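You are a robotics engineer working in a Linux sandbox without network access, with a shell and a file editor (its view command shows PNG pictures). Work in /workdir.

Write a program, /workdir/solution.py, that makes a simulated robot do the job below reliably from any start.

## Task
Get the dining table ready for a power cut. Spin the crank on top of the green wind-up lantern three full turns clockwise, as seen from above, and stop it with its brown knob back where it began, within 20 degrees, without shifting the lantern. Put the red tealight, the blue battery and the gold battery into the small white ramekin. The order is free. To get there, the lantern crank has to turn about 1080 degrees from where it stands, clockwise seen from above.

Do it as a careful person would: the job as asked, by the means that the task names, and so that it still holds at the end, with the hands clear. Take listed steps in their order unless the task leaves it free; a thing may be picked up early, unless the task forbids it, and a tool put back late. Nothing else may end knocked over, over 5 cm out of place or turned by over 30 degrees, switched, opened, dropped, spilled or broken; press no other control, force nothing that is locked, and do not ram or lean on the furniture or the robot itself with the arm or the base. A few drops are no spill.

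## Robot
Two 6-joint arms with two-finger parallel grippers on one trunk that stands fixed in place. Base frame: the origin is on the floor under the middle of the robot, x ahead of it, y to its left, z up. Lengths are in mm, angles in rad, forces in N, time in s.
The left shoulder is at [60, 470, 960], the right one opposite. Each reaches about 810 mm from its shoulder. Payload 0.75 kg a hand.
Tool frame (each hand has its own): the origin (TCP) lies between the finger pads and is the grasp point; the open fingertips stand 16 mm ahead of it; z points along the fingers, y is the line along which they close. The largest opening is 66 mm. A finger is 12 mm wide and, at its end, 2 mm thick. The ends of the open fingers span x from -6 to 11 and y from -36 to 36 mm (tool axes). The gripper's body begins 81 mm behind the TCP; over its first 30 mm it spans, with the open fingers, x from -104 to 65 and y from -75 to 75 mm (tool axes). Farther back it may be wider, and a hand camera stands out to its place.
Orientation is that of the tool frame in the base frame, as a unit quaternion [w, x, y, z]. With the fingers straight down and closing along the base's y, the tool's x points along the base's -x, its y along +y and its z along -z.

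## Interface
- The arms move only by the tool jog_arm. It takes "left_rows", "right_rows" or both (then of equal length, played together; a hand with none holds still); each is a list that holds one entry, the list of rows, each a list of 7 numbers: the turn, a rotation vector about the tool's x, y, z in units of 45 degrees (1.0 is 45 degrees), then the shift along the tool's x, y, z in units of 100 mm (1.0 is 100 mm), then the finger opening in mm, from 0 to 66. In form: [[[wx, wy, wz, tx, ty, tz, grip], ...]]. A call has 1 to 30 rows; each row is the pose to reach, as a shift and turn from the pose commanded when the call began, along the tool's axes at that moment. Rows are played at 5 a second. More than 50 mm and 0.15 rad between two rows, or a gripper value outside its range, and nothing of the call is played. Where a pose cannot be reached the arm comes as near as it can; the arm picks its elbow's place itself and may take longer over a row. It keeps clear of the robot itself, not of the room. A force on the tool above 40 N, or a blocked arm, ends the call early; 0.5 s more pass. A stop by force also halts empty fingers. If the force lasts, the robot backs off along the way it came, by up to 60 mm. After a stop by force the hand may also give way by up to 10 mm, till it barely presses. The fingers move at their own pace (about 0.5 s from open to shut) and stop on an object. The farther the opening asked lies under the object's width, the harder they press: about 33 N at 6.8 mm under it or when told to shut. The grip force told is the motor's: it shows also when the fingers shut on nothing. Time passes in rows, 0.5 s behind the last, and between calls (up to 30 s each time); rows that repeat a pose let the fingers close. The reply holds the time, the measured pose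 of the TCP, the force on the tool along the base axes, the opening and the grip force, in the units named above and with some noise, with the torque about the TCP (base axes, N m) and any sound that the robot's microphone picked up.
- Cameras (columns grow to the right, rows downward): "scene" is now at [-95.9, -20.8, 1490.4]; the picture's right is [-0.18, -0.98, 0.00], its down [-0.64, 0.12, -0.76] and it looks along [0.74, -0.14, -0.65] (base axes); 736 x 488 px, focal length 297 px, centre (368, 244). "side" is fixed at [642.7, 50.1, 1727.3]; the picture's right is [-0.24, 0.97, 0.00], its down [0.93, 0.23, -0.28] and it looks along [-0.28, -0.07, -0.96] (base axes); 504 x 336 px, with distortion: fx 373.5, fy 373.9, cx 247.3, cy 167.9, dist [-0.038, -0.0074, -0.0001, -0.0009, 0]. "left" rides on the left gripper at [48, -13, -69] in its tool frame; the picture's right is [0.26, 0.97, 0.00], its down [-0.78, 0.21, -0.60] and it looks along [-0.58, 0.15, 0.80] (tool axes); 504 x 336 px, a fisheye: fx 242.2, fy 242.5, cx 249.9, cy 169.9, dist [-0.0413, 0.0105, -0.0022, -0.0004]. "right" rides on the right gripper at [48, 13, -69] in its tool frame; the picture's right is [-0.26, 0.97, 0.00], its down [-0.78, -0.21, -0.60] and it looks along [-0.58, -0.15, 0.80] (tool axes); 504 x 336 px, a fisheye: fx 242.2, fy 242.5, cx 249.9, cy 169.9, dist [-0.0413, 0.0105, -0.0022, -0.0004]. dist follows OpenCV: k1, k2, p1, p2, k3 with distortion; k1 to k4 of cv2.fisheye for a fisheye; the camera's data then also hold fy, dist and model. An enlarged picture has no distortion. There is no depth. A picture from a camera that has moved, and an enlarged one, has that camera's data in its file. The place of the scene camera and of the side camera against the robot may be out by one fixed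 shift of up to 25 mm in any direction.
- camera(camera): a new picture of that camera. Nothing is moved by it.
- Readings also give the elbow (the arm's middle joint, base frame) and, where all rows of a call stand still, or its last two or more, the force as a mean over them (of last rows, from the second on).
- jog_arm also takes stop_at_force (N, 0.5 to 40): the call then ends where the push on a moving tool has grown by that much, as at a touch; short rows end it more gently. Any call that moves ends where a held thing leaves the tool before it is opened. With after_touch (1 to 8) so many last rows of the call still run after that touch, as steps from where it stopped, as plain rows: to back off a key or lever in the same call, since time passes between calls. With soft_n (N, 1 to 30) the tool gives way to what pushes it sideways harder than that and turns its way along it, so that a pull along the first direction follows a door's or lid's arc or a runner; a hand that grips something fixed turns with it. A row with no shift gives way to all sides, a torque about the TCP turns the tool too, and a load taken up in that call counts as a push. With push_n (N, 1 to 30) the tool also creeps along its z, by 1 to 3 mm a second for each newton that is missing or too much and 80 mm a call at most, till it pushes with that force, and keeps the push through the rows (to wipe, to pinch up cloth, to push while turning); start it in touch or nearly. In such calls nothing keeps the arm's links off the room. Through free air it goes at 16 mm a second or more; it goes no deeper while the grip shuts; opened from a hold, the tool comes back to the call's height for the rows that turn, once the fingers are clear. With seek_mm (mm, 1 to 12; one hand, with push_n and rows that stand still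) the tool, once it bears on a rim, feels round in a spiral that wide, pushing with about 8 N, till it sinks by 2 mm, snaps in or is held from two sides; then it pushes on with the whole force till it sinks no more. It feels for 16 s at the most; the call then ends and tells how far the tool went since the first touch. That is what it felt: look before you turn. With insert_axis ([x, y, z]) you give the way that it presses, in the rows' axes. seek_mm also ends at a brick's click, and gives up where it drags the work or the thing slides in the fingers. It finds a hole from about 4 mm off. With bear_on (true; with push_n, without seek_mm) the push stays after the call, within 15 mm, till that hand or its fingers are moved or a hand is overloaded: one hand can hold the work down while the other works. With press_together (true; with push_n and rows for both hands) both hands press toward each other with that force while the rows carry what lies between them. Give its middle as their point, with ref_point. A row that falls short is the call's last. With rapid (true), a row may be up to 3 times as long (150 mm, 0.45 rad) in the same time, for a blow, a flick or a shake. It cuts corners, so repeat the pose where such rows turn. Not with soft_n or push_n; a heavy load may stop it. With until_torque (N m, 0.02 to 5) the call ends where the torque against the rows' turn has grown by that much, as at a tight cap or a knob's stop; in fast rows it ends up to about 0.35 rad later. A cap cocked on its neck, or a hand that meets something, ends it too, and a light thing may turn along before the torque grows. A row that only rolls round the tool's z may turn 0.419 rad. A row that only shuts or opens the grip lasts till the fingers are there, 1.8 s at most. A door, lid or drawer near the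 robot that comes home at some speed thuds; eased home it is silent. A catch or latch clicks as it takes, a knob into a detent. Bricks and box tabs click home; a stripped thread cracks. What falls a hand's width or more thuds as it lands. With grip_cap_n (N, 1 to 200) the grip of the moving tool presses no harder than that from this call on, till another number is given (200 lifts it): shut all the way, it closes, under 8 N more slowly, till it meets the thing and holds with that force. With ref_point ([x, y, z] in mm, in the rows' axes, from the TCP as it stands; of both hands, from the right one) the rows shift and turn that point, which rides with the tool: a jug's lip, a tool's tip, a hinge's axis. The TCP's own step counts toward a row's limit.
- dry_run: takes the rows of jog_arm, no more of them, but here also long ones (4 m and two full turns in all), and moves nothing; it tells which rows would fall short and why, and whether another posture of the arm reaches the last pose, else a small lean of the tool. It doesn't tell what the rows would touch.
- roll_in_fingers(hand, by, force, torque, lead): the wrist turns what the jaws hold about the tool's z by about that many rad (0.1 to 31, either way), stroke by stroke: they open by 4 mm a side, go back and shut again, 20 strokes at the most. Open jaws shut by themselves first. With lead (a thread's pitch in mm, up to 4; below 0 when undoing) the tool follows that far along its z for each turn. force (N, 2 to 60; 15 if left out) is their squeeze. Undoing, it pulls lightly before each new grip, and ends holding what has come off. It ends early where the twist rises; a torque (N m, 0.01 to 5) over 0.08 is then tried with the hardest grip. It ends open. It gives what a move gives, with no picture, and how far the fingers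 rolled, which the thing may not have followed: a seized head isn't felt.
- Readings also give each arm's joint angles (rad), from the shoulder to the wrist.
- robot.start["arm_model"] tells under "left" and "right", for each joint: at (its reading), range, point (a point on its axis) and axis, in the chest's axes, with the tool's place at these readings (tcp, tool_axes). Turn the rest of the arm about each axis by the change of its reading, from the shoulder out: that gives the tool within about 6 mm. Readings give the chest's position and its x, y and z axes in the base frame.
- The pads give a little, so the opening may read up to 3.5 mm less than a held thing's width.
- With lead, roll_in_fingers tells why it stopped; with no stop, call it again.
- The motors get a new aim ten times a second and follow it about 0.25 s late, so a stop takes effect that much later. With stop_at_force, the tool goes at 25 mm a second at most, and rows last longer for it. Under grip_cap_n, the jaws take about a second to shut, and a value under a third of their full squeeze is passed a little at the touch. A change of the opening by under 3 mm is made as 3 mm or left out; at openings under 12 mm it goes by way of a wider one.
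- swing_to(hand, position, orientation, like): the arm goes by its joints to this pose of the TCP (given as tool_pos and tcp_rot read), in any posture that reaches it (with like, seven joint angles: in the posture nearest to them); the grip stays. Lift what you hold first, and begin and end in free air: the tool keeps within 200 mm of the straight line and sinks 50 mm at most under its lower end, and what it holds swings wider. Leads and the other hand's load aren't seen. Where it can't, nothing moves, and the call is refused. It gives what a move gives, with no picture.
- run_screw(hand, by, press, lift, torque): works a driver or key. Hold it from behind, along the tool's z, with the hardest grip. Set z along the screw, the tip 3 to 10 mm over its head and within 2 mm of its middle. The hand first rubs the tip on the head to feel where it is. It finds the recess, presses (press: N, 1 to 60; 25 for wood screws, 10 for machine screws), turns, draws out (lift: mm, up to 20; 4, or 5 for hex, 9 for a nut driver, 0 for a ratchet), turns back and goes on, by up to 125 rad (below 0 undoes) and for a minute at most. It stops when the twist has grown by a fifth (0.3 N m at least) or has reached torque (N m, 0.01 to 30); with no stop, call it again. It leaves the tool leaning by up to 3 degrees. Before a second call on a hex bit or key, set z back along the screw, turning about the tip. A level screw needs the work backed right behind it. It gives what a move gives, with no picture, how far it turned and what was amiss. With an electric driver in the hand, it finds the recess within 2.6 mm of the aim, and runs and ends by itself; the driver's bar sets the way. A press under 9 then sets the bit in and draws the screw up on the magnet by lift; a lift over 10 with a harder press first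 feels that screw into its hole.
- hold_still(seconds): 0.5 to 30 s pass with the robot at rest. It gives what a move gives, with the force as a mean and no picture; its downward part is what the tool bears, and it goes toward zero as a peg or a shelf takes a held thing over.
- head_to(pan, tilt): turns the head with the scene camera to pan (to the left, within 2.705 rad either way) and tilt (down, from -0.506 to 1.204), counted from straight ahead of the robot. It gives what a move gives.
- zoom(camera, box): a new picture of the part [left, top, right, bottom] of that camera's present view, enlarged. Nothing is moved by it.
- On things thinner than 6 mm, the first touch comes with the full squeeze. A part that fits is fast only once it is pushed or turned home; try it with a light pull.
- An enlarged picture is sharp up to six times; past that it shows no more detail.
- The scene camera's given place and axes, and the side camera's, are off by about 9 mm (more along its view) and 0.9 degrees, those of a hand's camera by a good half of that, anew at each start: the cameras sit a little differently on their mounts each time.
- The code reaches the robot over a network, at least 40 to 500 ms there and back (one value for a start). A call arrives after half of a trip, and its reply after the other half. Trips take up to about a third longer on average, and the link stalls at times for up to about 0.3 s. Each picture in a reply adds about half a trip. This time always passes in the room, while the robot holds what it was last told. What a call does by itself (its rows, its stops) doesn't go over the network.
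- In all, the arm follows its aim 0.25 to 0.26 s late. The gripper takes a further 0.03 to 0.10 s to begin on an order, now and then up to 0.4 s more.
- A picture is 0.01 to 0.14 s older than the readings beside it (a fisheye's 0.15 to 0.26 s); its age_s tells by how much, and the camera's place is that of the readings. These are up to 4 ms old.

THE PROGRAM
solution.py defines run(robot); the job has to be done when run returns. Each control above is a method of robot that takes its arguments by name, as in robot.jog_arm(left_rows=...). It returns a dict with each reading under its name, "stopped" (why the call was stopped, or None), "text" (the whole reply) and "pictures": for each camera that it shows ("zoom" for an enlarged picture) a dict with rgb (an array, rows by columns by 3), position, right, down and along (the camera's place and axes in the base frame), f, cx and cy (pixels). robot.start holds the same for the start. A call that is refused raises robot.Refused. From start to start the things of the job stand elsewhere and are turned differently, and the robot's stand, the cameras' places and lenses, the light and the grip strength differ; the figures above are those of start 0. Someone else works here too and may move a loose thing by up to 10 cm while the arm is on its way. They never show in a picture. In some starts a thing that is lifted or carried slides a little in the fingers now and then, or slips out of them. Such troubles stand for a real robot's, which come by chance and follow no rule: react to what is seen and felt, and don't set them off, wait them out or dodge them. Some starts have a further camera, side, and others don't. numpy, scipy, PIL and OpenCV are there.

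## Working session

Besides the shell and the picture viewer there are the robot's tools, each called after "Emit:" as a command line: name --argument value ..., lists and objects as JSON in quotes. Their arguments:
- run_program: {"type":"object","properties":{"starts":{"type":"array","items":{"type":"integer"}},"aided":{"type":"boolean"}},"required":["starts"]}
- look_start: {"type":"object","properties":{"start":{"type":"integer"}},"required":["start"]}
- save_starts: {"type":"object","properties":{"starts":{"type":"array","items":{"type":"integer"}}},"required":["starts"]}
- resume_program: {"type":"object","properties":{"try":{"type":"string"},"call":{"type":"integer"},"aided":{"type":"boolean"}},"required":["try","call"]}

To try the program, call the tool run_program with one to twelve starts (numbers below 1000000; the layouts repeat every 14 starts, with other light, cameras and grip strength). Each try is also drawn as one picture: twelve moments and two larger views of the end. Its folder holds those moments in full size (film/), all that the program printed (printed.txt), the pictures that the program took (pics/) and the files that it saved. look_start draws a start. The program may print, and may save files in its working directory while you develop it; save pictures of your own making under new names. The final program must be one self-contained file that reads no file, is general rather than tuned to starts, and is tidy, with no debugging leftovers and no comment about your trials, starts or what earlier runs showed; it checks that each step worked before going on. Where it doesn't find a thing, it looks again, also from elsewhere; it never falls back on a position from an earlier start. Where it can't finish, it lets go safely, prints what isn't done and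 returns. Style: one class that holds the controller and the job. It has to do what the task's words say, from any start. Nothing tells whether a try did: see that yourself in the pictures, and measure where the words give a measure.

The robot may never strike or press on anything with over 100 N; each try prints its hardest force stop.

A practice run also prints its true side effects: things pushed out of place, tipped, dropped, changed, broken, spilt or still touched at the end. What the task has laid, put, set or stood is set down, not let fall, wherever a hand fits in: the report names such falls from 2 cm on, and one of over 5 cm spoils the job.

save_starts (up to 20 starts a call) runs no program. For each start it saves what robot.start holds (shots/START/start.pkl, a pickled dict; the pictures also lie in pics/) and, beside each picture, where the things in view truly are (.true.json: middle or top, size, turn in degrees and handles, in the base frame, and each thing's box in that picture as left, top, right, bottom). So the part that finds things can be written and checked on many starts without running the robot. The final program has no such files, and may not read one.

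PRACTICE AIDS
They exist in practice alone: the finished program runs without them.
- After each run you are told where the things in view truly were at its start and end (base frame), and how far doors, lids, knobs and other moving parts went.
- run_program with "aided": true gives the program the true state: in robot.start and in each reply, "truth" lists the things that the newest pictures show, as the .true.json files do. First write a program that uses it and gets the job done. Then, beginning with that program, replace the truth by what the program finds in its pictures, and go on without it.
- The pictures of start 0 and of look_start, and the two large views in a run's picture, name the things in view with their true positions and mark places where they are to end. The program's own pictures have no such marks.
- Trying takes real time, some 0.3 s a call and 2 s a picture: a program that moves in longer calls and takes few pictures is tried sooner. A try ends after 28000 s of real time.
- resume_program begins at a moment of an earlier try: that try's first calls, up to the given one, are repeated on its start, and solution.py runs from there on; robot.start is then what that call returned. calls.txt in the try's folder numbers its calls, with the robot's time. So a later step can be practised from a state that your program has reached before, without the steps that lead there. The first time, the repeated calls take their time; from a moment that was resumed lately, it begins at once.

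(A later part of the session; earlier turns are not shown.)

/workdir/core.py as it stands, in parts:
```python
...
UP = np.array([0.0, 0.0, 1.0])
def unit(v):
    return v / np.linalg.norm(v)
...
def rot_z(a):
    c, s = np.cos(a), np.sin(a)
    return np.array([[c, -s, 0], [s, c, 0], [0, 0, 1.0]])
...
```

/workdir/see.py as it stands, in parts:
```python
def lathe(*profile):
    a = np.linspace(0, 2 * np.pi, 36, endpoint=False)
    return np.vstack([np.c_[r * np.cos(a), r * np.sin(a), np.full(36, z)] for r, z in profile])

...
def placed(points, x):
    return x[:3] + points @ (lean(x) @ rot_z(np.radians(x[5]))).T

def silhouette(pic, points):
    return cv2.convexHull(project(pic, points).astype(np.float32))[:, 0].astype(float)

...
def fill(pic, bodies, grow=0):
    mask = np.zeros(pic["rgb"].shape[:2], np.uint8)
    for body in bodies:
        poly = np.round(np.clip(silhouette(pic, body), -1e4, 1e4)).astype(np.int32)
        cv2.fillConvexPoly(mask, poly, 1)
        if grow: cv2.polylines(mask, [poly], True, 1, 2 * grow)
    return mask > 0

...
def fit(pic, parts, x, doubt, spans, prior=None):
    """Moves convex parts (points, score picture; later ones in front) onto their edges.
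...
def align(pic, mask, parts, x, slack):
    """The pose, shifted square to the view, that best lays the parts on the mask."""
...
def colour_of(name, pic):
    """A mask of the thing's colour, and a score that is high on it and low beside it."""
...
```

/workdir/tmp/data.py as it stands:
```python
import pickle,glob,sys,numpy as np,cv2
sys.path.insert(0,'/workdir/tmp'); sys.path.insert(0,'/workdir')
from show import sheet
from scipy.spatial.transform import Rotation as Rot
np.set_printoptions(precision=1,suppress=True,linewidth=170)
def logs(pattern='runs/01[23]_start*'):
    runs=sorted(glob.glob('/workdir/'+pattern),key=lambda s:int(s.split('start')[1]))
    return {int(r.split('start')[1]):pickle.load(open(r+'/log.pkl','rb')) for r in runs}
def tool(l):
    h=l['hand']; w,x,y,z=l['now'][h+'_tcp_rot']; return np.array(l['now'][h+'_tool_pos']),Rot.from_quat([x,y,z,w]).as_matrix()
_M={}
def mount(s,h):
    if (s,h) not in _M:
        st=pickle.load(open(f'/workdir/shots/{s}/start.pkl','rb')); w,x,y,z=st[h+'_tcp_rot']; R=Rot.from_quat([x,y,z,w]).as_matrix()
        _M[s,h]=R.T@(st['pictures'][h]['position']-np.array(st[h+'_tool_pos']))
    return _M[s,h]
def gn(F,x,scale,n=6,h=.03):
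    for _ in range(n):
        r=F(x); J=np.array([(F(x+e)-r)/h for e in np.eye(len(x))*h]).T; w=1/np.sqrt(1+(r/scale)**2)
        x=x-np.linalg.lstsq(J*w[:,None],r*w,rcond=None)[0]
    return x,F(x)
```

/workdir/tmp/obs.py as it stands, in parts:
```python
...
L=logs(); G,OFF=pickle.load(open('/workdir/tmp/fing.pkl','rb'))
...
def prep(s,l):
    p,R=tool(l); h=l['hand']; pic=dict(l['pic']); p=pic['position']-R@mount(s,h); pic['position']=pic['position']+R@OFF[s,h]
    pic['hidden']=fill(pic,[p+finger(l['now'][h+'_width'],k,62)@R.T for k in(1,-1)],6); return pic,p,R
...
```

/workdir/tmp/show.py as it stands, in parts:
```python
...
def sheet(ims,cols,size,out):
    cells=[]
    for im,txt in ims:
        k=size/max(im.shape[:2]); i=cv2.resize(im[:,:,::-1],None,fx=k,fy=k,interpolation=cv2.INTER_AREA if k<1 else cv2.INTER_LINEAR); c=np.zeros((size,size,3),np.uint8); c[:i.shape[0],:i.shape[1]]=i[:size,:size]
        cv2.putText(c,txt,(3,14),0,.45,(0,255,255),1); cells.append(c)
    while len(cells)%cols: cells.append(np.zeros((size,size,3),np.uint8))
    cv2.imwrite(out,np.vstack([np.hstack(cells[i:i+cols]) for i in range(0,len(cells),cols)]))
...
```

View /workdir/tmp/a.png

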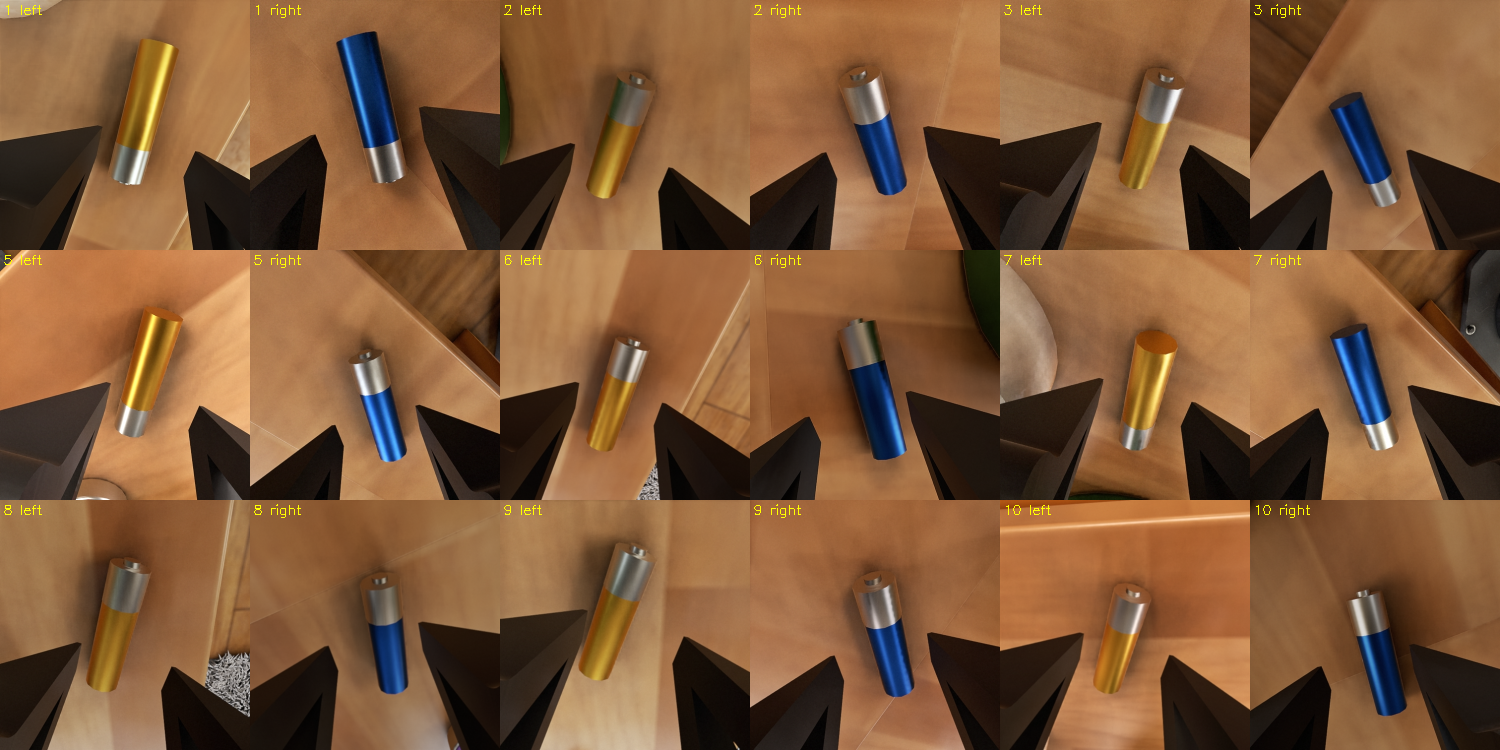

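View /workdir/tmp/b.png

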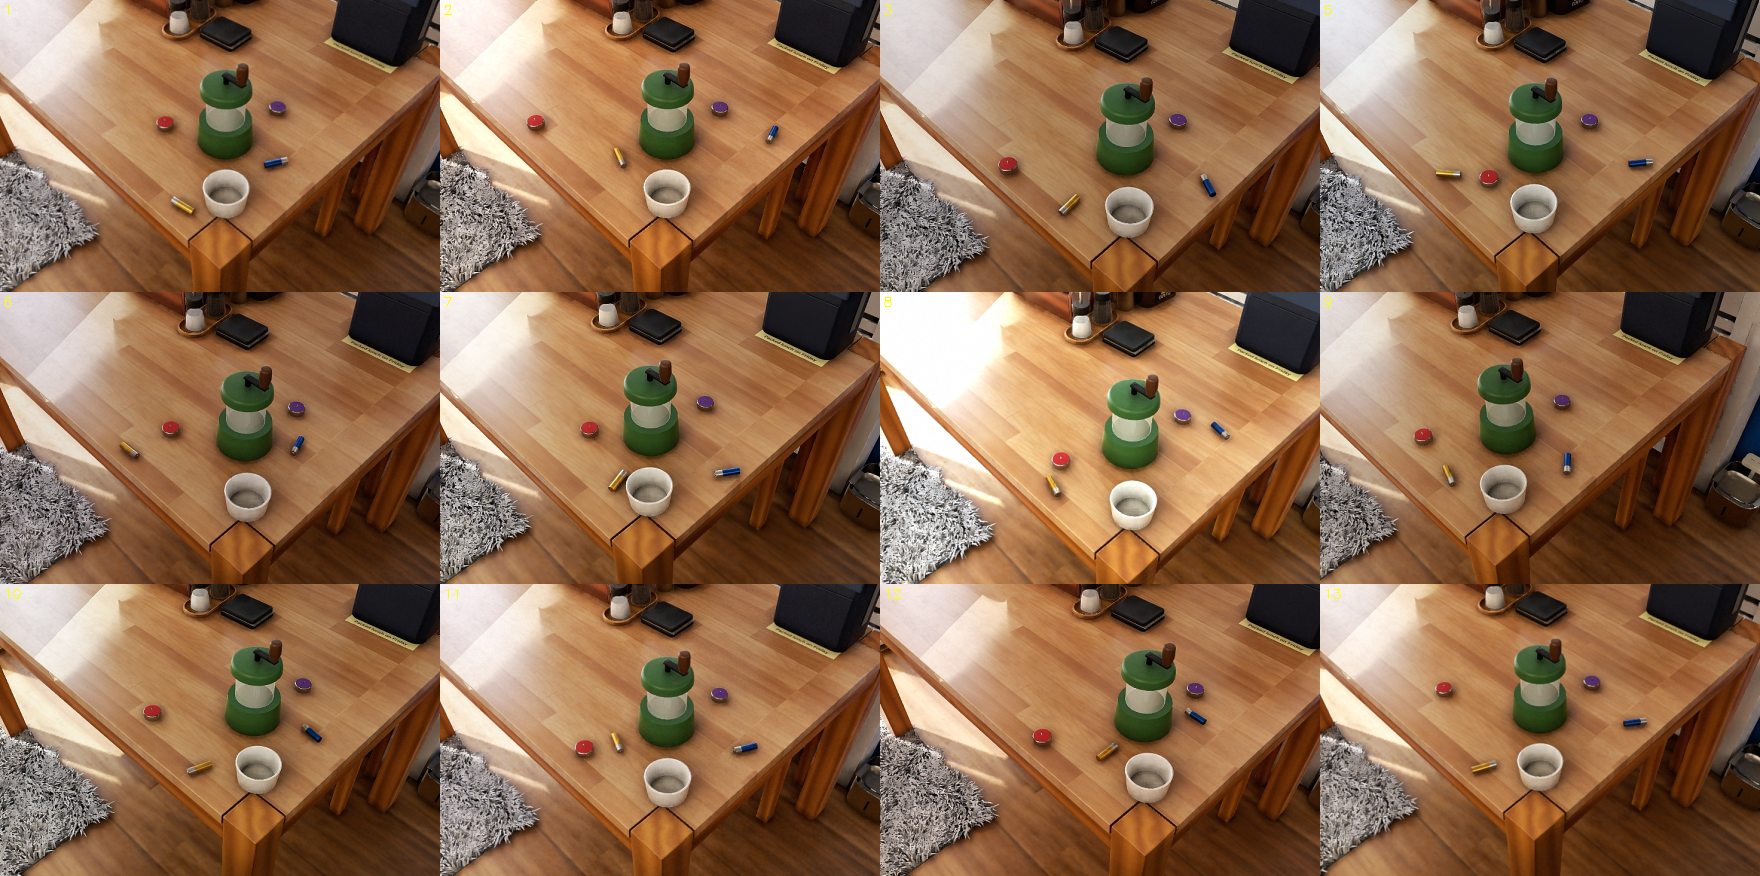

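```bash
cd /workdir && cat > tmp/bat.py <<'E'
exec(open('/workdir/tmp/obs.py').read().split("if __name__")[0])
def sleeve(r,h): return lathe((r,-h),(r,h))[:,[2,0,1]]
data=[]
for s in L:
    for l in L[s]:
        if l['tag']=='thing_z' and l['thing']['name']!='tealight':
            name='gold battery' if l['hand']=='left' else 'blue battery'
            pic,p,R=prep(s,l); mk,sc=colour_of(name,pic); t=l['thing']
            if mk.sum()<1500: continue
            x=align(pic,mk,[sleeve(7,17)],np.r_[t['centre'],0,0,t['yaw']],30)
            data.append((s,name,l['s'],pic,sc,x,t,R))
for r,h in ((7.15,18),(7.15,16.5),(7.0,17),(6.8,17),(6.8,16.5),(7.2,17)):
    out={}
    for s,name,so,pic,sc,x,t,R in data:
        x,m=fit(pic,[(sleeve(r,h),sc)],x,(15,15,15,3,3,15),(20,10,5,3))
        u=rot_z(np.radians(t['yaw']))[:,0]; d=x[:3]-t['centre']; v=unit(np.array(t['centre'])-pic['position'])
        out.setdefault((name,s),{})[so]=np.r_[d@u,np.cross(UP,u)@d,d[2],m[0,0]*100,x[5]-t['yaw']]
    for name in ('gold battery','blue battery'):
        a=np.array([[o[k] for k in (95,60,38)] for (n,s),o in out.items() if n==name and len(o)==3])
        print(r,h,name[:4],len(a),'mean',*[a[:,k].mean(0) for k in range(3)],'diff sd',(a[:,0]-a[:,2]).std(0),'minq',a[:,:,3].min())
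E
python3 tmp/bat.py
```

```text
7.15 18 gold 12 mean [-11.6   1.  -13.1  89.   -0.4] [-11.5   1.3 -10.4  86.5  -0.3] [-11.6   1.6  -8.5  84.1  -0.3] diff sd [2.6 3.4 2.7 4.6 0.3] minq 72.41379310344827
7.15 18 blue 12 mean [-11.8  -1.2 -15.9  88.4  -0.3] [-11.6  -0.5 -13.4  86.9   0. ] [-11.3  -0.4 -11.5  86.3  -0. ] diff sd [1.3 1.9 2.6 3.7 0.4] minq 71.30434782608695
7.15 16.5 gold 12 mean [-11.6   0.9 -12.   85.9  -0.4] [-12.5   1.3 -10.1  84.2  -0.4] [-12.7   1.6  -8.5  83.   -0.4] diff sd [2.8 3.4 2.4 7.2 0.3] minq 61.80555555555556
7.15 16.5 blue 12 mean [-11.4  -1.2 -15.6  84.4  -0.3] [-11.8  -0.6 -13.4  82.5  -0.1] [-11.9  -0.3 -11.   79.7  -0.1] diff sd [2.  2.  2.3 4.9 0.5] minq 67.2566371681416
7.0 17 gold 12 mean [-11.6   0.9  -9.2  87.8  -0.3] [-11.6   1.1  -7.6  85.6  -0.3] [-11.6   1.5  -6.3  83.3  -0.3] diff sd [2.5 3.3 2.3 6.  0.3] minq 68.96551724137932
7.0 17 blue 12 mean [-11.4  -1.2 -12.   87.7  -0.3] [-11.2  -0.5 -10.4  83.9  -0.1] [-10.9  -0.4  -8.9  85.4  -0. ] diff sd [1.1 1.9 2.7 5.8 0.4] minq 68.42105263157895
6.8 17 gold 12 mean [-10.6   0.8  -4.9  88.1  -0.4] [-10.5   1.   -4.1  86.1  -0.3] [-10.6   1.5  -3.3  83.7  -0.3] diff sd [2.4 3.1 2.8 5.  0.3] minq 71.03448275862068
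6.8 17 blue 12 mean [-10.6  -1.1  -7.5  88.1  -0.3] [-10.2  -0.5  -6.6  85.7  -0. ] [-10.   -0.4  -5.9  86.7  -0.1] diff sd [1.  1.8 2.6 4.2 0.3] minq 62.60869565217392
6.8 16.5 gold 12 mean [-10.9   0.8  -4.8  87.8  -0.4] [-11.    1.   -4.   84.8  -0.3] [-10.9   1.5  -3.3  83.   -0.3] diff sd [2.4 3.1 2.  6.2 0.3] minq 68.27586206896552
6.8 16.5 blue 12 mean [-10.5  -1.1  -7.6  86.9  -0.3] [-10.4  -0.6  -6.8  85.1  -0.2] [-10.2  -0.4  -5.7  85.3  -0.1] diff sd [1.1 1.8 2.2 6.3 0.3] minq 77.67857142857143
7.2 17 gold 12 mean [-12.    1.  -13.6  85.5  -0.4] [-12.6   1.3 -11.3  84.3  -0.4] [-12.6   1.6  -9.3  82.4  -0.4] diff sd [2.6 3.5 2.1 8.5 0.3] minq 61.37931034482759
7.2 17 blue 12 mean [-11.9  -1.  -15.5  82.5  -0.5] [-12.   -0.6 -14.3  82.7  -0.2] [-11.9  -0.3 -11.   78.1   0. ] diff sd [ 1.7  1.8  4.3 10.4  0.9] minq 43.43434343434344
```

```bash
cd /workdir && python3 - <<'E'
src=open('/workdir/tmp/bat.py').read()
exec(src.split("for r,h in")[0])
obs=pickle.load(open('tmp/obs.pkl','rb'))
for r,h in ((6.55,16.5),(6.55,17.5)):
  out={}
  for s,name,so,pic,sc,x,t,R in data:
    x,m=fit(pic,[(sleeve(r-.12*(name[0]=='b'),h),sc)],x,(15,15,15,3,3,15),(20,10,5,3))
    u=rot_z(np.radians(t['yaw']))[:,0]; d=x[:3]-t['centre']
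    # silver end
    lr=np.log(pic['rgb'].astype(np.float32)+8); rb=np.abs(lr[...,0]-lr[...,2])
    e=[np.median(rb[fill(pic,[placed(sleeve(4,3.5)+(k*23,0,1),x)])&~pic['hidden']]) for k in (1,-1)]
    out.setdefault((name,s),[]).append((d@u,d[2],m[0,0],*e,x[3],x[4]))
  for (name,s),o in sorted(out.items()):
    hand='left' if name[0]=='g' else 'right'; o=np.array(o)
    ref={k:[round(b['x'][2]-b['C'][2],1) for b in obs if b['s']==s and b['h']==hand and b['kind']==k][-1:] for k in('ramekin','tealight')}
    if h==16.5: print(name[:4],s,'along',o[:,0],'z',o[:,1],[float(v[0]) for v in ref.values() if v],'ends',np.round(o[:,3:5].ravel()*10),'lean',o[-1,5:])
  print(np.mean([o for v in out.values() for o in v],0)*(1,1,100,1,1,1,1))
E
```

```text
blue 1 along [-7.7 -8.1 -8.5] z [-1.5 -2.4 -1.9] [-3.2] ends [2. 8. 2. 8. 1. 8.] lean [-1.8 -0.8]
blue 2 along [ -9.7  -9.9 -10.9] z [-0.2 -0.2  0.3] [-0.4] ends [2. 8. 2. 8. 2. 8.] lean [-0.2  1. ]
blue 3 along [-5.8 -5.6 -5.2] z [ 1.7  0.4 -0.5] [0.9] ends [1. 8. 1. 8. 1. 8.] lean [-0.7  1.1]
blue 5 along [-7.1 -7.4 -7.1] z [2.5 0.5 0.4] [-0.9] ends [1. 7. 1. 7. 1. 7.] lean [-1.6 -0.6]
blue 6 along [-9.1 -8.  -7.4] z [4.7 4.5 3.6] [1.7] ends [3. 8. 3. 8. 3. 8.] lean [1.6 0.8]
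blue 7 along [-9.  -7.5 -6.6] z [3.9 2.6 1.8] [2.2] ends [1. 9. 1. 9. 1. 9.] lean [-0.3  0.1]
blue 8 along [-19.4 -18.  -17.6] z [-4.8 -2.5 -1.8] [0.7] ends [2. 7. 2. 7. 2. 6.] lean [-0.4  1.1]
blue 9 along [-11.2 -10.9 -11.2] z [-3.1 -2.3 -0.1] [4.1] ends [2. 9. 2. 8. 1. 8.] lean [0.2 1.7]
blue 10 along [-10.2  -9.6 -10.2] z [3.9 1.5 0.1] [0.9] ends [1. 8. 1. 8. 1. 8.] lean [-0.3  0.1]
blue 11 along [-6.1 -5.9 -6.2] z [3.7 0.8 1. ] [-1.8] ends [1. 9. 1. 9. 1. 9.] lean [-0.1 -0.6]
blue 12 along [-6.2 -5.8 -5.5] z [3.4 0.9 0.5] [-0.0] ends [2. 8. 2. 8. 2. 9.] lean [-1.9  1.6]
blue 13 along [-7.3 -7.4 -6.9] z [-0.  -0.5 -1.7] [-1.3] ends [2. 8. 2. 8. 2. 9.] lean [-1.4 -0.5]
gold 1 along [-11.4 -12.8 -13.4] z [7.8 0.3 0.3] [-1.7, 4.6] ends [1. 8. 1. 8. 1. 8.] lean [2.5 0.7]
gold 2 along [-9.  -7.2 -6.6] z [-4.2 -2.8 -2.3] [-1.2, -1.0] ends [3. 8. 3. 8. 2. 8.] lean [0.1 0.3]
gold 3 along [-3.6 -5.3 -6.2] z [3.2 1.7 2.3] [3.4, 1.1] ends [1. 8. 2. 8. 1. 8.] lean [0.6 0.4]
gold 5 along [-13.4 -12.5 -13.3] z [0.6 0.1 1.1] [-1.1, -5.5] ends [ 2. 10.  2. 10.  2. 10.] lean [ 0.7 -0.6]
gold 6 along [-16.5 -13.4 -12.2] z [-1.6 -0.9 -0.9] [-4.2] ends [2. 9. 2. 9. 2. 9.] lean [-0.7  1. ]
gold 7 along [ -9.9 -10.1  -9.7] z [11.8 11.   9.7] [4.9, 10.5] ends [2. 8. 2. 9. 1. 9.] lean [-2.  -3.3]
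gold 8 along [-1.1 -2.3 -4. ] z [-0.7  0.6  0.7] [5.6, 2.2] ends [2. 6. 2. 6. 2. 5.] lean [-2.   3.2]
gold 9 along [-12.5 -10.1  -9.2] z [-1.4 -0.2 -0.2] [-0.1, -0.0] ends [1. 6. 2. 6. 1. 5.] lean [-0.5  1.9]
gold 10 along [-10.7 -13.6 -13.8] z [-4.3 -3.  -3.5] [3.7, 1.1] ends [3. 9. 3. 8. 3. 8.] lean [0.5 0.3]
gold 11 along [-11.5 -10.8 -10.8] z [-4.3 -1.8 -2.1] [-5.2, 0.1] ends [3. 8. 3. 8. 2. 7.] lean [0.  0.1]
gold 12 along [-7.5 -7.1 -8.4] z [1.6 2.3 2. ] [2.1, -0.3] ends [ 3. 10.  7. 10. 12. 11.] lean [-2.1 -1.9]
gold 13 along [-10.1  -9.1  -8.3] z [-0.  -1.3 -1.2] [-2.4, -2.0] ends [ 3. 11.  3. 11.  2. 11.] lean [1.  0.4]
[-9.2  0.5 87.5  0.2  0.8 -0.4  0.3]
[-8.5 -0.3 87.4  0.2  0.8 -0.4  0.3]
```

```bash
cd /workdir && cat > tmp/ram.py <<'E'
exec(open('/workdir/tmp/obs.py').read().split("if __name__")[0])
data=[]
for s in L:
    for l in L[s]:
        if l['tag']=='ramekin_z':
            pic,p,R=prep(s,l); C0=np.r_[l['thing']['centre'][:2],804.]
        elif l['tag']=='ramekin':
            pic=dict(l['pic']); pic['hidden']=np.zeros(pic['rgb'].shape[:2],bool); C0=np.r_[[t for t in L[s][0]['T'] if t['name']=='ramekin'][-1]['centre'][:2],804.]
        else: continue
        r,g,b=np.moveaxis(np.log(cv2.GaussianBlur(pic['rgb'].astype(np.float32),(0,0),1.)+8),2,0); sc=np.ascontiguousarray(np.clip(b-r,-.55,0)*2+.5*b)
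        data.append((s,l['tag'],pic,sc,C0))
for prof in (((43.2,0),),((43.2,0),(36,-44)),((43.2,0),(38,-44)),((43.2,0),(40,-40),(36,-44)),((43,0),(42.5,-6),(38.5,-40),(35,-44))):
    M=lathe(*prof); out={}; ims=[]
    for s,tag,pic,sc,C0 in data:
        x=align(pic,colour_of('ramekin',pic)[0],[M],np.r_[C0,0,0,0],40); x,m=fit(pic,[(M,sc)],x,(15,15,15,3,3,1),(20,10,5,3))
        out.setdefault(tag,[]).append(np.r_[x[:3]-C0,x[3:5],m[0,0]*100])
        im=pic['rgb'].copy(); cv2.polylines(im,[(silhouette(pic,placed(M,x))*16).astype(np.int32)],True,(0,255,0),1,cv2.LINE_AA,4); ims.append((im,f"{s} {m[0,0]:.2f}"))
    for k,v in out.items(): v=np.array(v); print(len(prof),k,v.mean(0),v.std(0),v[:,5].min())
sheet(ims[:15],5,330,'tmp/a.png')
E
python3 tmp/ram.py
```

```text
1 ramekin [-3.1  2.5 10.7  0.4  0.2 74.7] [13.5  7.4  8.1  0.2  0.5  1.9] 72.18045112781954
1 ramekin_z [ 1.  -0.9  0.5  0.2 -0.4 97.9] [3.2 5.4 2.6 1.8 2.  5.5] 69.23076923076923
2 ramekin [-14.2   2.6  22.2   1.2  -1.5  76.9] [13.4  7.2  7.5  0.6  0.6  2.1] 74.14965986394559
2 ramekin_z [ 1.  -0.9  0.6  0.6 -0.5 82.6] [ 3.2  5.4  2.9  1.9  2.1 15.5] 49.333333333333336
2 ramekin [-3.8  2.6 11.1 -0.1 -0.5 86.7] [13.7  7.4  8.4  0.2  0.4  3.7] 81.33333333333333
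2 ramekin_z [ 1.2 -0.8  0.7  0.3 -0.6 83.2] [ 3.4  5.5  3.5  1.9  2.2 15.5] 19.708029197080293
3 ramekin [-4.8  2.6 11.4 -0.1 -1.5 73.6] [13.5  7.4  8.3  0.4  0.5  2. ] 69.5945945945946
3 ramekin_z [ 1.3 -0.9  1.2  0.1 -1.1 77.4] [ 3.3  5.6  6.5  2.2  2.5 17.9] 18.023255813953487
4 ramekin [-12.2   3.   19.6  -0.7  -2.7  74.3] [12.8  7.3  7.2  0.5  0.6  4.7] 61.74496644295302
4 ramekin_z [ 1.  -0.8  1.3  0.3 -0.6 80.7] [ 3.4  5.5  3.2  1.9  2.2 16.6] 20.437956204379564
```

View /workdir/tmp/a.png

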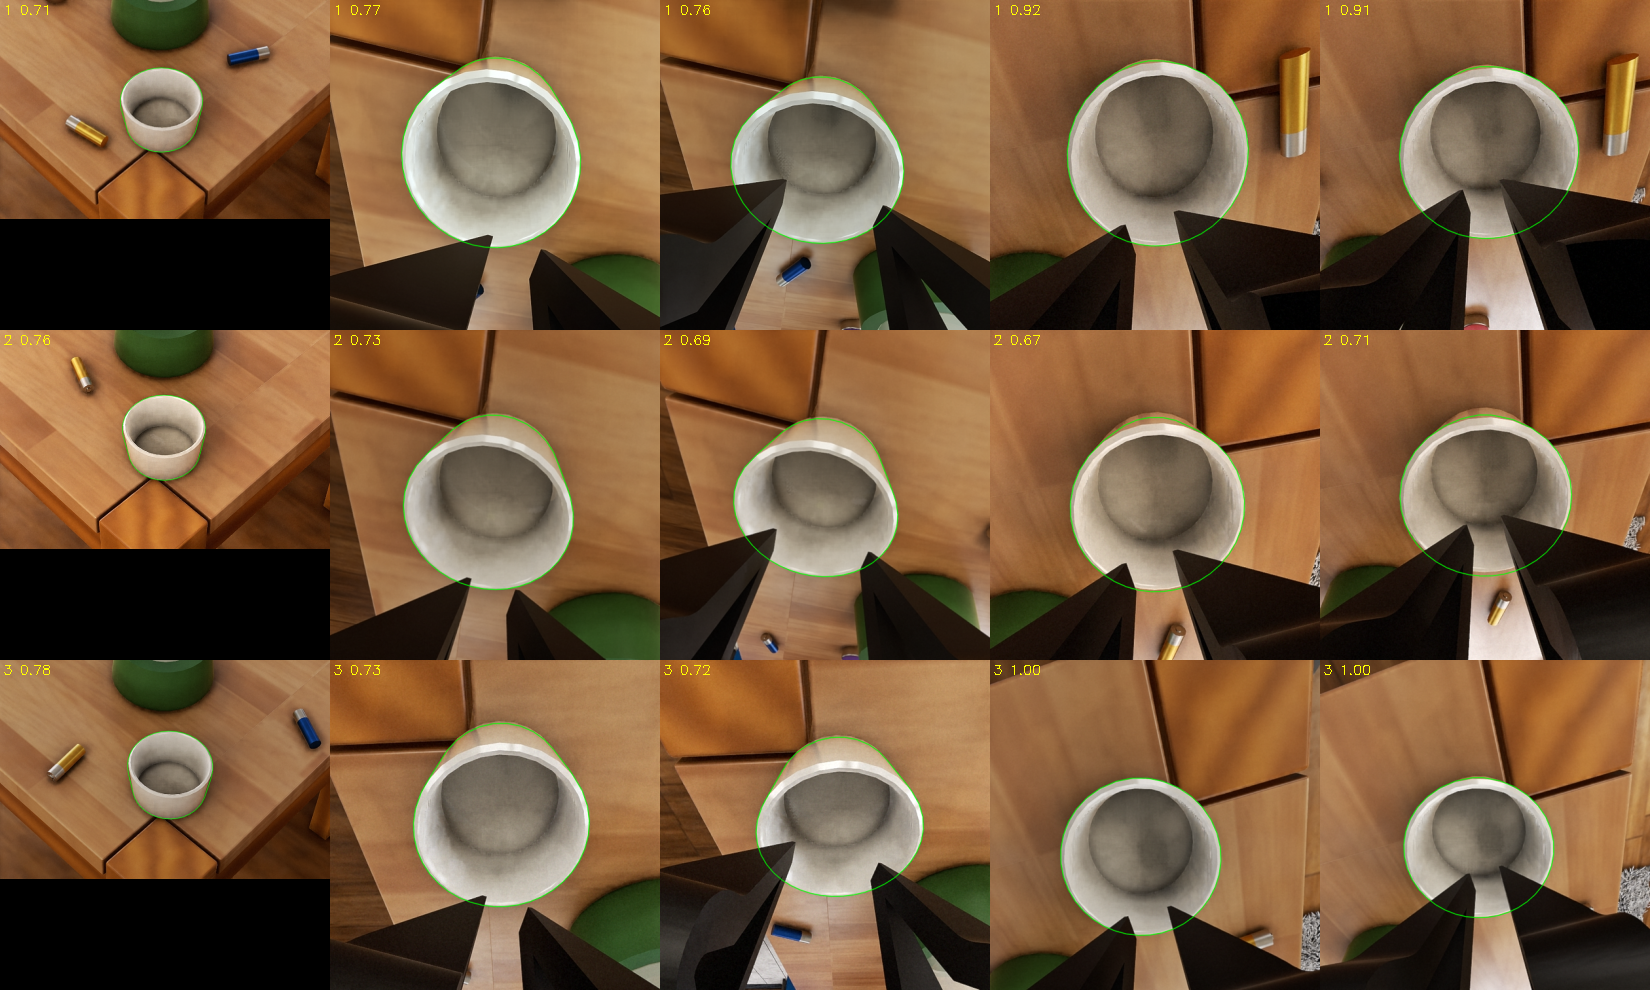

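```bash
cd /workdir && cat core.py
```

```text
import numpy as np, cv2, pickle, time
from scipy.spatial.transform import Rotation as Rot
from scipy.optimize import least_squares

HANDS = ("left", "right")
UP = np.array([0.0, 0.0, 1.0])

def unit(v):
    return v / np.linalg.norm(v)
def turn(axis, angle):
    return cv2.Rodrigues(np.asarray(axis, float) * angle)[0]
def rot_z(a):
    c, s = np.cos(a), np.sin(a)
    return np.array([[c, -s, 0], [s, c, 0], [0, 0, 1.0]])
def rot_y(a):
    c, s = np.cos(a), np.sin(a)
    return np.array([[c, 0, s], [0, 1.0, 0], [-s, 0, c]])
def rotvec(R):
    return Rot.from_matrix(R).as_rotvec()
def project(pic, points):
    d = np.atleast_2d(points) - pic["position"]
    x, y, z = d @ pic["right"], d @ pic["down"], d @ pic["along"]
    scale = 1 / np.maximum(z, 1e-6)
    if pic.get("model") == "fisheye":
        r = np.hypot(x, y)
        t = np.arctan2(r, z)
        scale = t * (1 + sum(k * t ** (2 * i + 2) for i, k in enumerate(pic["dist"]))) / np.maximum(r, 1e-9)
    return np.c_[pic["cx"] + pic["f"] * x * scale, pic["cy"] + pic.get("fy", pic["f"]) * y * scale]

def box_points(xs, ys, zs):
    axes = [np.linspace(a, b, int(abs(b - a) / 19) + 2) for a, b in (xs, ys, zs)]
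    return np.stack(np.meshgrid(*axes), -1).reshape(-1, 3)

def finger_points(opening):
    out = []
    for h in (0, 4, 8, 12, 16, 20, 25, 30, 35, 40, 46, 52, 62, 72, 85):
        lo, hi = max(-3 - 0.38 * h, -31), min(8.5 + 0.18 * h + 0.7 * max(h - 55, 0), 31)
        for x in (lo, (lo + hi) / 2, hi):
            for y in (opening / 2 + 0.13 * h, opening / 2 + 1.5 + min(0.46 * h, 25)):
                out += [(x, y, 16 - h), (x, -y, 16 - h)]
    return np.array(out)

BODY = np.vstack([box_points((-38, 32), (-75, 75), (-78, -104)), box_points((38, 65), (-26, 26), (-69, -97)),
                  box_points((-62, -110), (-22, 22), (-95, -145)), box_points((-32, 32), (-32, 32), (-110, -230))])

class Ctl:
    def __init__(self, robot):
        self.robot, self.now = robot, robot.start
        model = robot.start["arm_model"]
        self.shoulder = {h: np.add(model[h]["point"][1], robot.start["chest position"]) for h in HANDS}
        m = model["right"]; pts = np.array(m["point"] + [m["tcp"]])
        self.links = np.linalg.norm(np.diff(pts[[1, 3, 5, 7]], axis=0), axis=1)
        self.offset = {h: np.zeros(6) for h in HANDS}
        self.bend = np.arccos(unit(pts[3] - pts[1]) @ UP) - m["at"][1]
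        self.aim, self.grip = {}, {h: 66.0 for h in HANDS}
        self.way = {h: np.zeros(6, int) for h in HANDS}
        self.lag = {h: np.array([[-2.5, 5, -1, -3.5, -2, -4], [2.5, -2, 15, 3.5, 6, 4]]) / 1000 for h in HANDS}
        self.obstacles = []; self.table = 760.
        for h in HANDS:
            p, R = self.read_pose(h); x, y, z, w = Rot.from_matrix(R).as_quat()
            self.now = robot.swing_to(hand=h, position=p.tolist(), orientation=[w, x, y, z], like=self.now[h + "_joint angles"])
            self.aim[h] = (p, R)

    def pose(self, hand):
        return self.tool_at(hand, self.posture(hand))

    def read_pose(self, hand):
        w, x, y, z = self.now[hand + "_tcp_rot"]
        return np.array(self.now[hand + "_tool_pos"], float), Rot.from_quat([x, y, z, w]).as_matrix()

    def joints(self, hand, p, R, reach=604.0):
        upper, fore, tool = self.links
        w = p - tool * R[:, 2] - self.shoulder[hand]
        d = np.linalg.norm(w)
        if not 200 < d < reach:
            return None
        line = np.arctan2(np.hypot(w[0], w[1]), w[2])
        a = line - np.arccos((upper ** 2 + d ** 2 - fore ** 2) / (2 * upper * d))
        b = line + np.arccos((fore ** 2 + d ** 2 - upper ** 2) / (2 * fore * d))
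        az = np.arctan2(w[1], w[0])
        M = (rot_z(az) @ rot_y(b)).T @ R
        return np.array([az, a, b - a, np.arctan2(M[1, 2], M[0, 2]), np.arccos(np.clip(M[2, 2], -1, 1)),
                         np.arctan2(M[2, 1], -M[2, 0])])

    def tool_at(self, hand, q):
        upper, fore, tool = self.links
        A = rot_z(q[0]) @ rot_y(q[1]); B = A @ rot_y(q[2]); R = B @ rot_z(q[3]) @ rot_y(q[4]) @ rot_z(q[5])
        return self.shoulder[hand] + upper * A[:, 2] + fore * B[:, 2] + tool * R[:, 2], R

    def posture(self, hand):
        mirror = -1 if hand == "left" else 1
        q = np.delete(self.now[hand + "_joint angles"], 2) * (mirror, 1, 1, mirror, 1, mirror)
        return q + (0, self.bend, -self.bend, 0, 0, 0) + self.offset[hand]

    def usable(self, q):
        return q is not None and 0.17 < q[4] < 2.1 and max(abs(q[3]), abs(q[5])) < 2.95

    def expected_lag(self, hand, q):
        way = self.way[hand]
        lag = self.lag[hand][way, range(6)]
        lag[1] += way[1] * 1e-4 * (self.links[0] * np.sin(q[1]) + self.links[1] * np.sin(q[1] + q[2]))
        return lag

    def follow(self, hand, path, grip=None, learn=True, **options):
        if grip is not None: self.grip[hand] = float(grip)
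        start = mark = self.posture(hand)
        poses, bent = [self.aim[hand]], [True]
        for q in [q for q in path[:-1] if abs(q[4]) > 0.04] + path[-1:]:
            moved = np.abs(q - mark) > (0.0008, 0.0008, 0.0015, 0.004, 0.003, 0.004)
            self.way[hand] = np.where(moved, q < mark, self.way[hand]).astype(int)
            mark = np.where(moved, q, mark)
            p, R = self.tool_at(hand, q - self.offset[hand] - self.expected_lag(hand, q))
            p0, R0 = poses[-1]; w = rotvec(R0.T @ R)
            n = int(max(np.linalg.norm(p - p0) / 48, np.linalg.norm(w) / 0.145)) + 1
            poses += [(p0 + (p - p0) * k / n, R0 @ turn(w, k / n)) for k in range(1, n + 1)]
            bent += [False] * (n - 1) + [abs(q[4]) > 0.15]
        poses, bent = poses[1:], bent[1:]
        while poses:
            n = len(poses) if len(poses) <= 30 else max(range(15, 31), key=lambda n: (bent[n - 1], n))
            p0, R0 = self.aim[hand]; part, poses, bent = poses[:n], poses[n:], bent[n:]
            rows = [[*(rotvec(R0.T @ R) / (np.pi / 4)).tolist(), *(R0.T @ (p - p0) / 100).tolist(), self.grip[hand]] for p, R in part]
            self.now = self.robot.jog_arm(**{hand + "_rows": [rows]}, **options)
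            self.aim[hand] = part[-1]
            if self.now["stopped"] or "out of reach" in self.now["text"]:
                print('STOP', self.now["stopped"], [l for l in self.now['text'].split('\n') if 'reach' in l])
                self.aim[hand] = self.read_pose(hand)
                return False
        if learn:
            miss = np.clip(self.posture(hand) - path[-1], -0.006, 0.006)
            self.lag[hand][self.way[hand], range(6)] += 0.5 * miss * (mark != start)
        return True

    def straight(self, hand, p, R=None, step=12.0):
        p0, R0 = self.pose(hand); R = R0 if R is None else R
        w = rotvec(R0.T @ R)
        n = int(max(np.linalg.norm(p - p0) / step, np.linalg.norm(w) / 0.08)) + 1
        return [self.joints(hand, p0 + (p - p0) * k / n, R0 @ turn(w, k / n)) for k in range(1, n + 1)]

    def move(self, hand, p, R=None, step=12.0, within=None, **options):
        R = self.pose(hand)[1] if R is None else R
        for _ in range(5):
            if not self.follow(hand, self.straight(hand, p, R, step), **options): return False
            if within is None or np.linalg.norm(self.pose(hand)[0] - p) < within: break
        return True

    def clearance(self, p, R, opening, obstacles=None):
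        pts = p + np.vstack([finger_points(opening), BODY]) @ R.T
        gap = 1e3
        for (x, y), radius, top in (self.obstacles if obstacles is None else obstacles):
            out, over = np.hypot(pts[:, 0] - x, pts[:, 1] - y) - radius, pts[:, 2] - top
            gap = min(gap, (np.hypot(np.maximum(out, 0), np.maximum(over, 0)) + np.minimum(np.maximum(out, over), 0)).min())
        return gap

    def sweep(self, hand, a, b):
        n = int(np.abs((b - a) / (0.06, 0.06, 0.08, 0.13, 0.13, 0.13)).max()) + 1
        return [a + (b - a) * k / n for k in range(1, n + 1)]

    def travel(self, hand, p, R=None):
        a, b = self.posture(hand), p if R is None else self.joints(hand, p, R)
        def lifted(q, by):
            return q - (0, by, 0, 0, 0, 0)
        best = None
        for by in (0, 0.1, 0.2, 0.3, 0.45, 0.6):
            stops = [a, lifted(a, by), lifted(b, by), b] if by else [a, b]
            path = [q for u, v in zip(stops, stops[1:]) for q in self.sweep(hand, u, v)]
            gaps = [self.clearance(*self.tool_at(hand, q), self.grip[hand], self.obstacles + [((0, 0), 1e4, self.table)]) for q in [a] + path]
            short = min(gaps) - min(gaps[0] - 3, gaps[-1] - 3, 45)
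            if best is None or short > best[0]: best = short, path
            if short >= 0: break
        return self.follow(hand, best[1], learn=False)

    def park(self, hand):
        side = 1 if hand == "left" else -1
        return self.travel(hand, self.shoulder[hand] + (260, -side * 60, 110), rot_z(-side * 0.23) @ rot_y(np.pi))

    def grasp_frames(self, yaws, pitches, rolls):
        for yaw in yaws:
            for pitch in np.radians(pitches):
                for roll in np.radians(rolls):
                    yield rot_z(yaw) @ turn((1, 0, 0), roll) @ rot_y(np.pi - pitch), pitch, roll

    def plan_grasp(self, hand, centre, yaw, opening):
        best = None
        yaws = np.radians(range(0, 360, 10)) if yaw is None else (yaw, yaw + np.pi)
        rolls = (-8, 0, 8) if yaw is None else range(-28, 29, 4)
        for R, pitch, roll in self.grasp_frames(yaws, range(-40, 41, 5), rolls):
            qs = [self.joints(hand, centre - R[:, 2] * s, R, 588) for s in (9, 90)]
            if not all(map(self.usable, qs)): continue
            gap = min(self.clearance(centre - R[:, 2] * s, R, opening) for s in (9, 50, 90))
            cost = 30 * pitch ** 2 + 80 * roll ** 2 + 0.3 * qs[0][5] ** 2 + 0.02 * max(25 - gap, 0) ** 2 + 0.15 * max(np.linalg.norm(centre - R[:, 2] * 209 - self.shoulder[hand]) - 570, 0)
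            if best is None or cost < best[0]: best = cost, R, gap, np.degrees([pitch, roll]), qs[0]
        return best

    def crank_frame(self, hand, axis, tilt):
        d = axis - self.shoulder[hand]
        side = 1 if hand == "left" else -1
        return rot_z(np.arctan2(d[1], d[0]) + side * 0.27) @ rot_y(np.pi - tilt) @ rot_z(np.pi)

    def level_posture(self, hand, tips, heading):
        """The posture, camera up and wrist bent only sideways, that puts the fingertips' middle there with that heading."""
        d = tips - self.shoulder[hand]
        azimuth = np.arctan2(d[1], d[0])
        q = np.array([azimuth, 1.0, 0.9, np.pi / 2, heading - azimuth, np.pi / 2])
        def miss(q):
            p, R = self.tool_at(hand, q)
            return np.r_[p + R @ (5, 0, 16) - tips, 100 * R[2, 1], 100 * (np.arctan2(R[1, 2], R[0, 2]) - heading)]
        free = [0, 1, 2, 4, 5]
        for _ in range(12):
            r = miss(q)
            if np.abs(r).max() < 0.02:
                return q if q[2] > 0 else None
            J = np.array([(miss(q + e) - r) / 1e-4 for e in np.eye(6)[free] * 1e-4]).T
            q[free] -= np.clip(np.linalg.lstsq(J, r, rcond=None)[0], -0.3, 0.3)
        return None
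```

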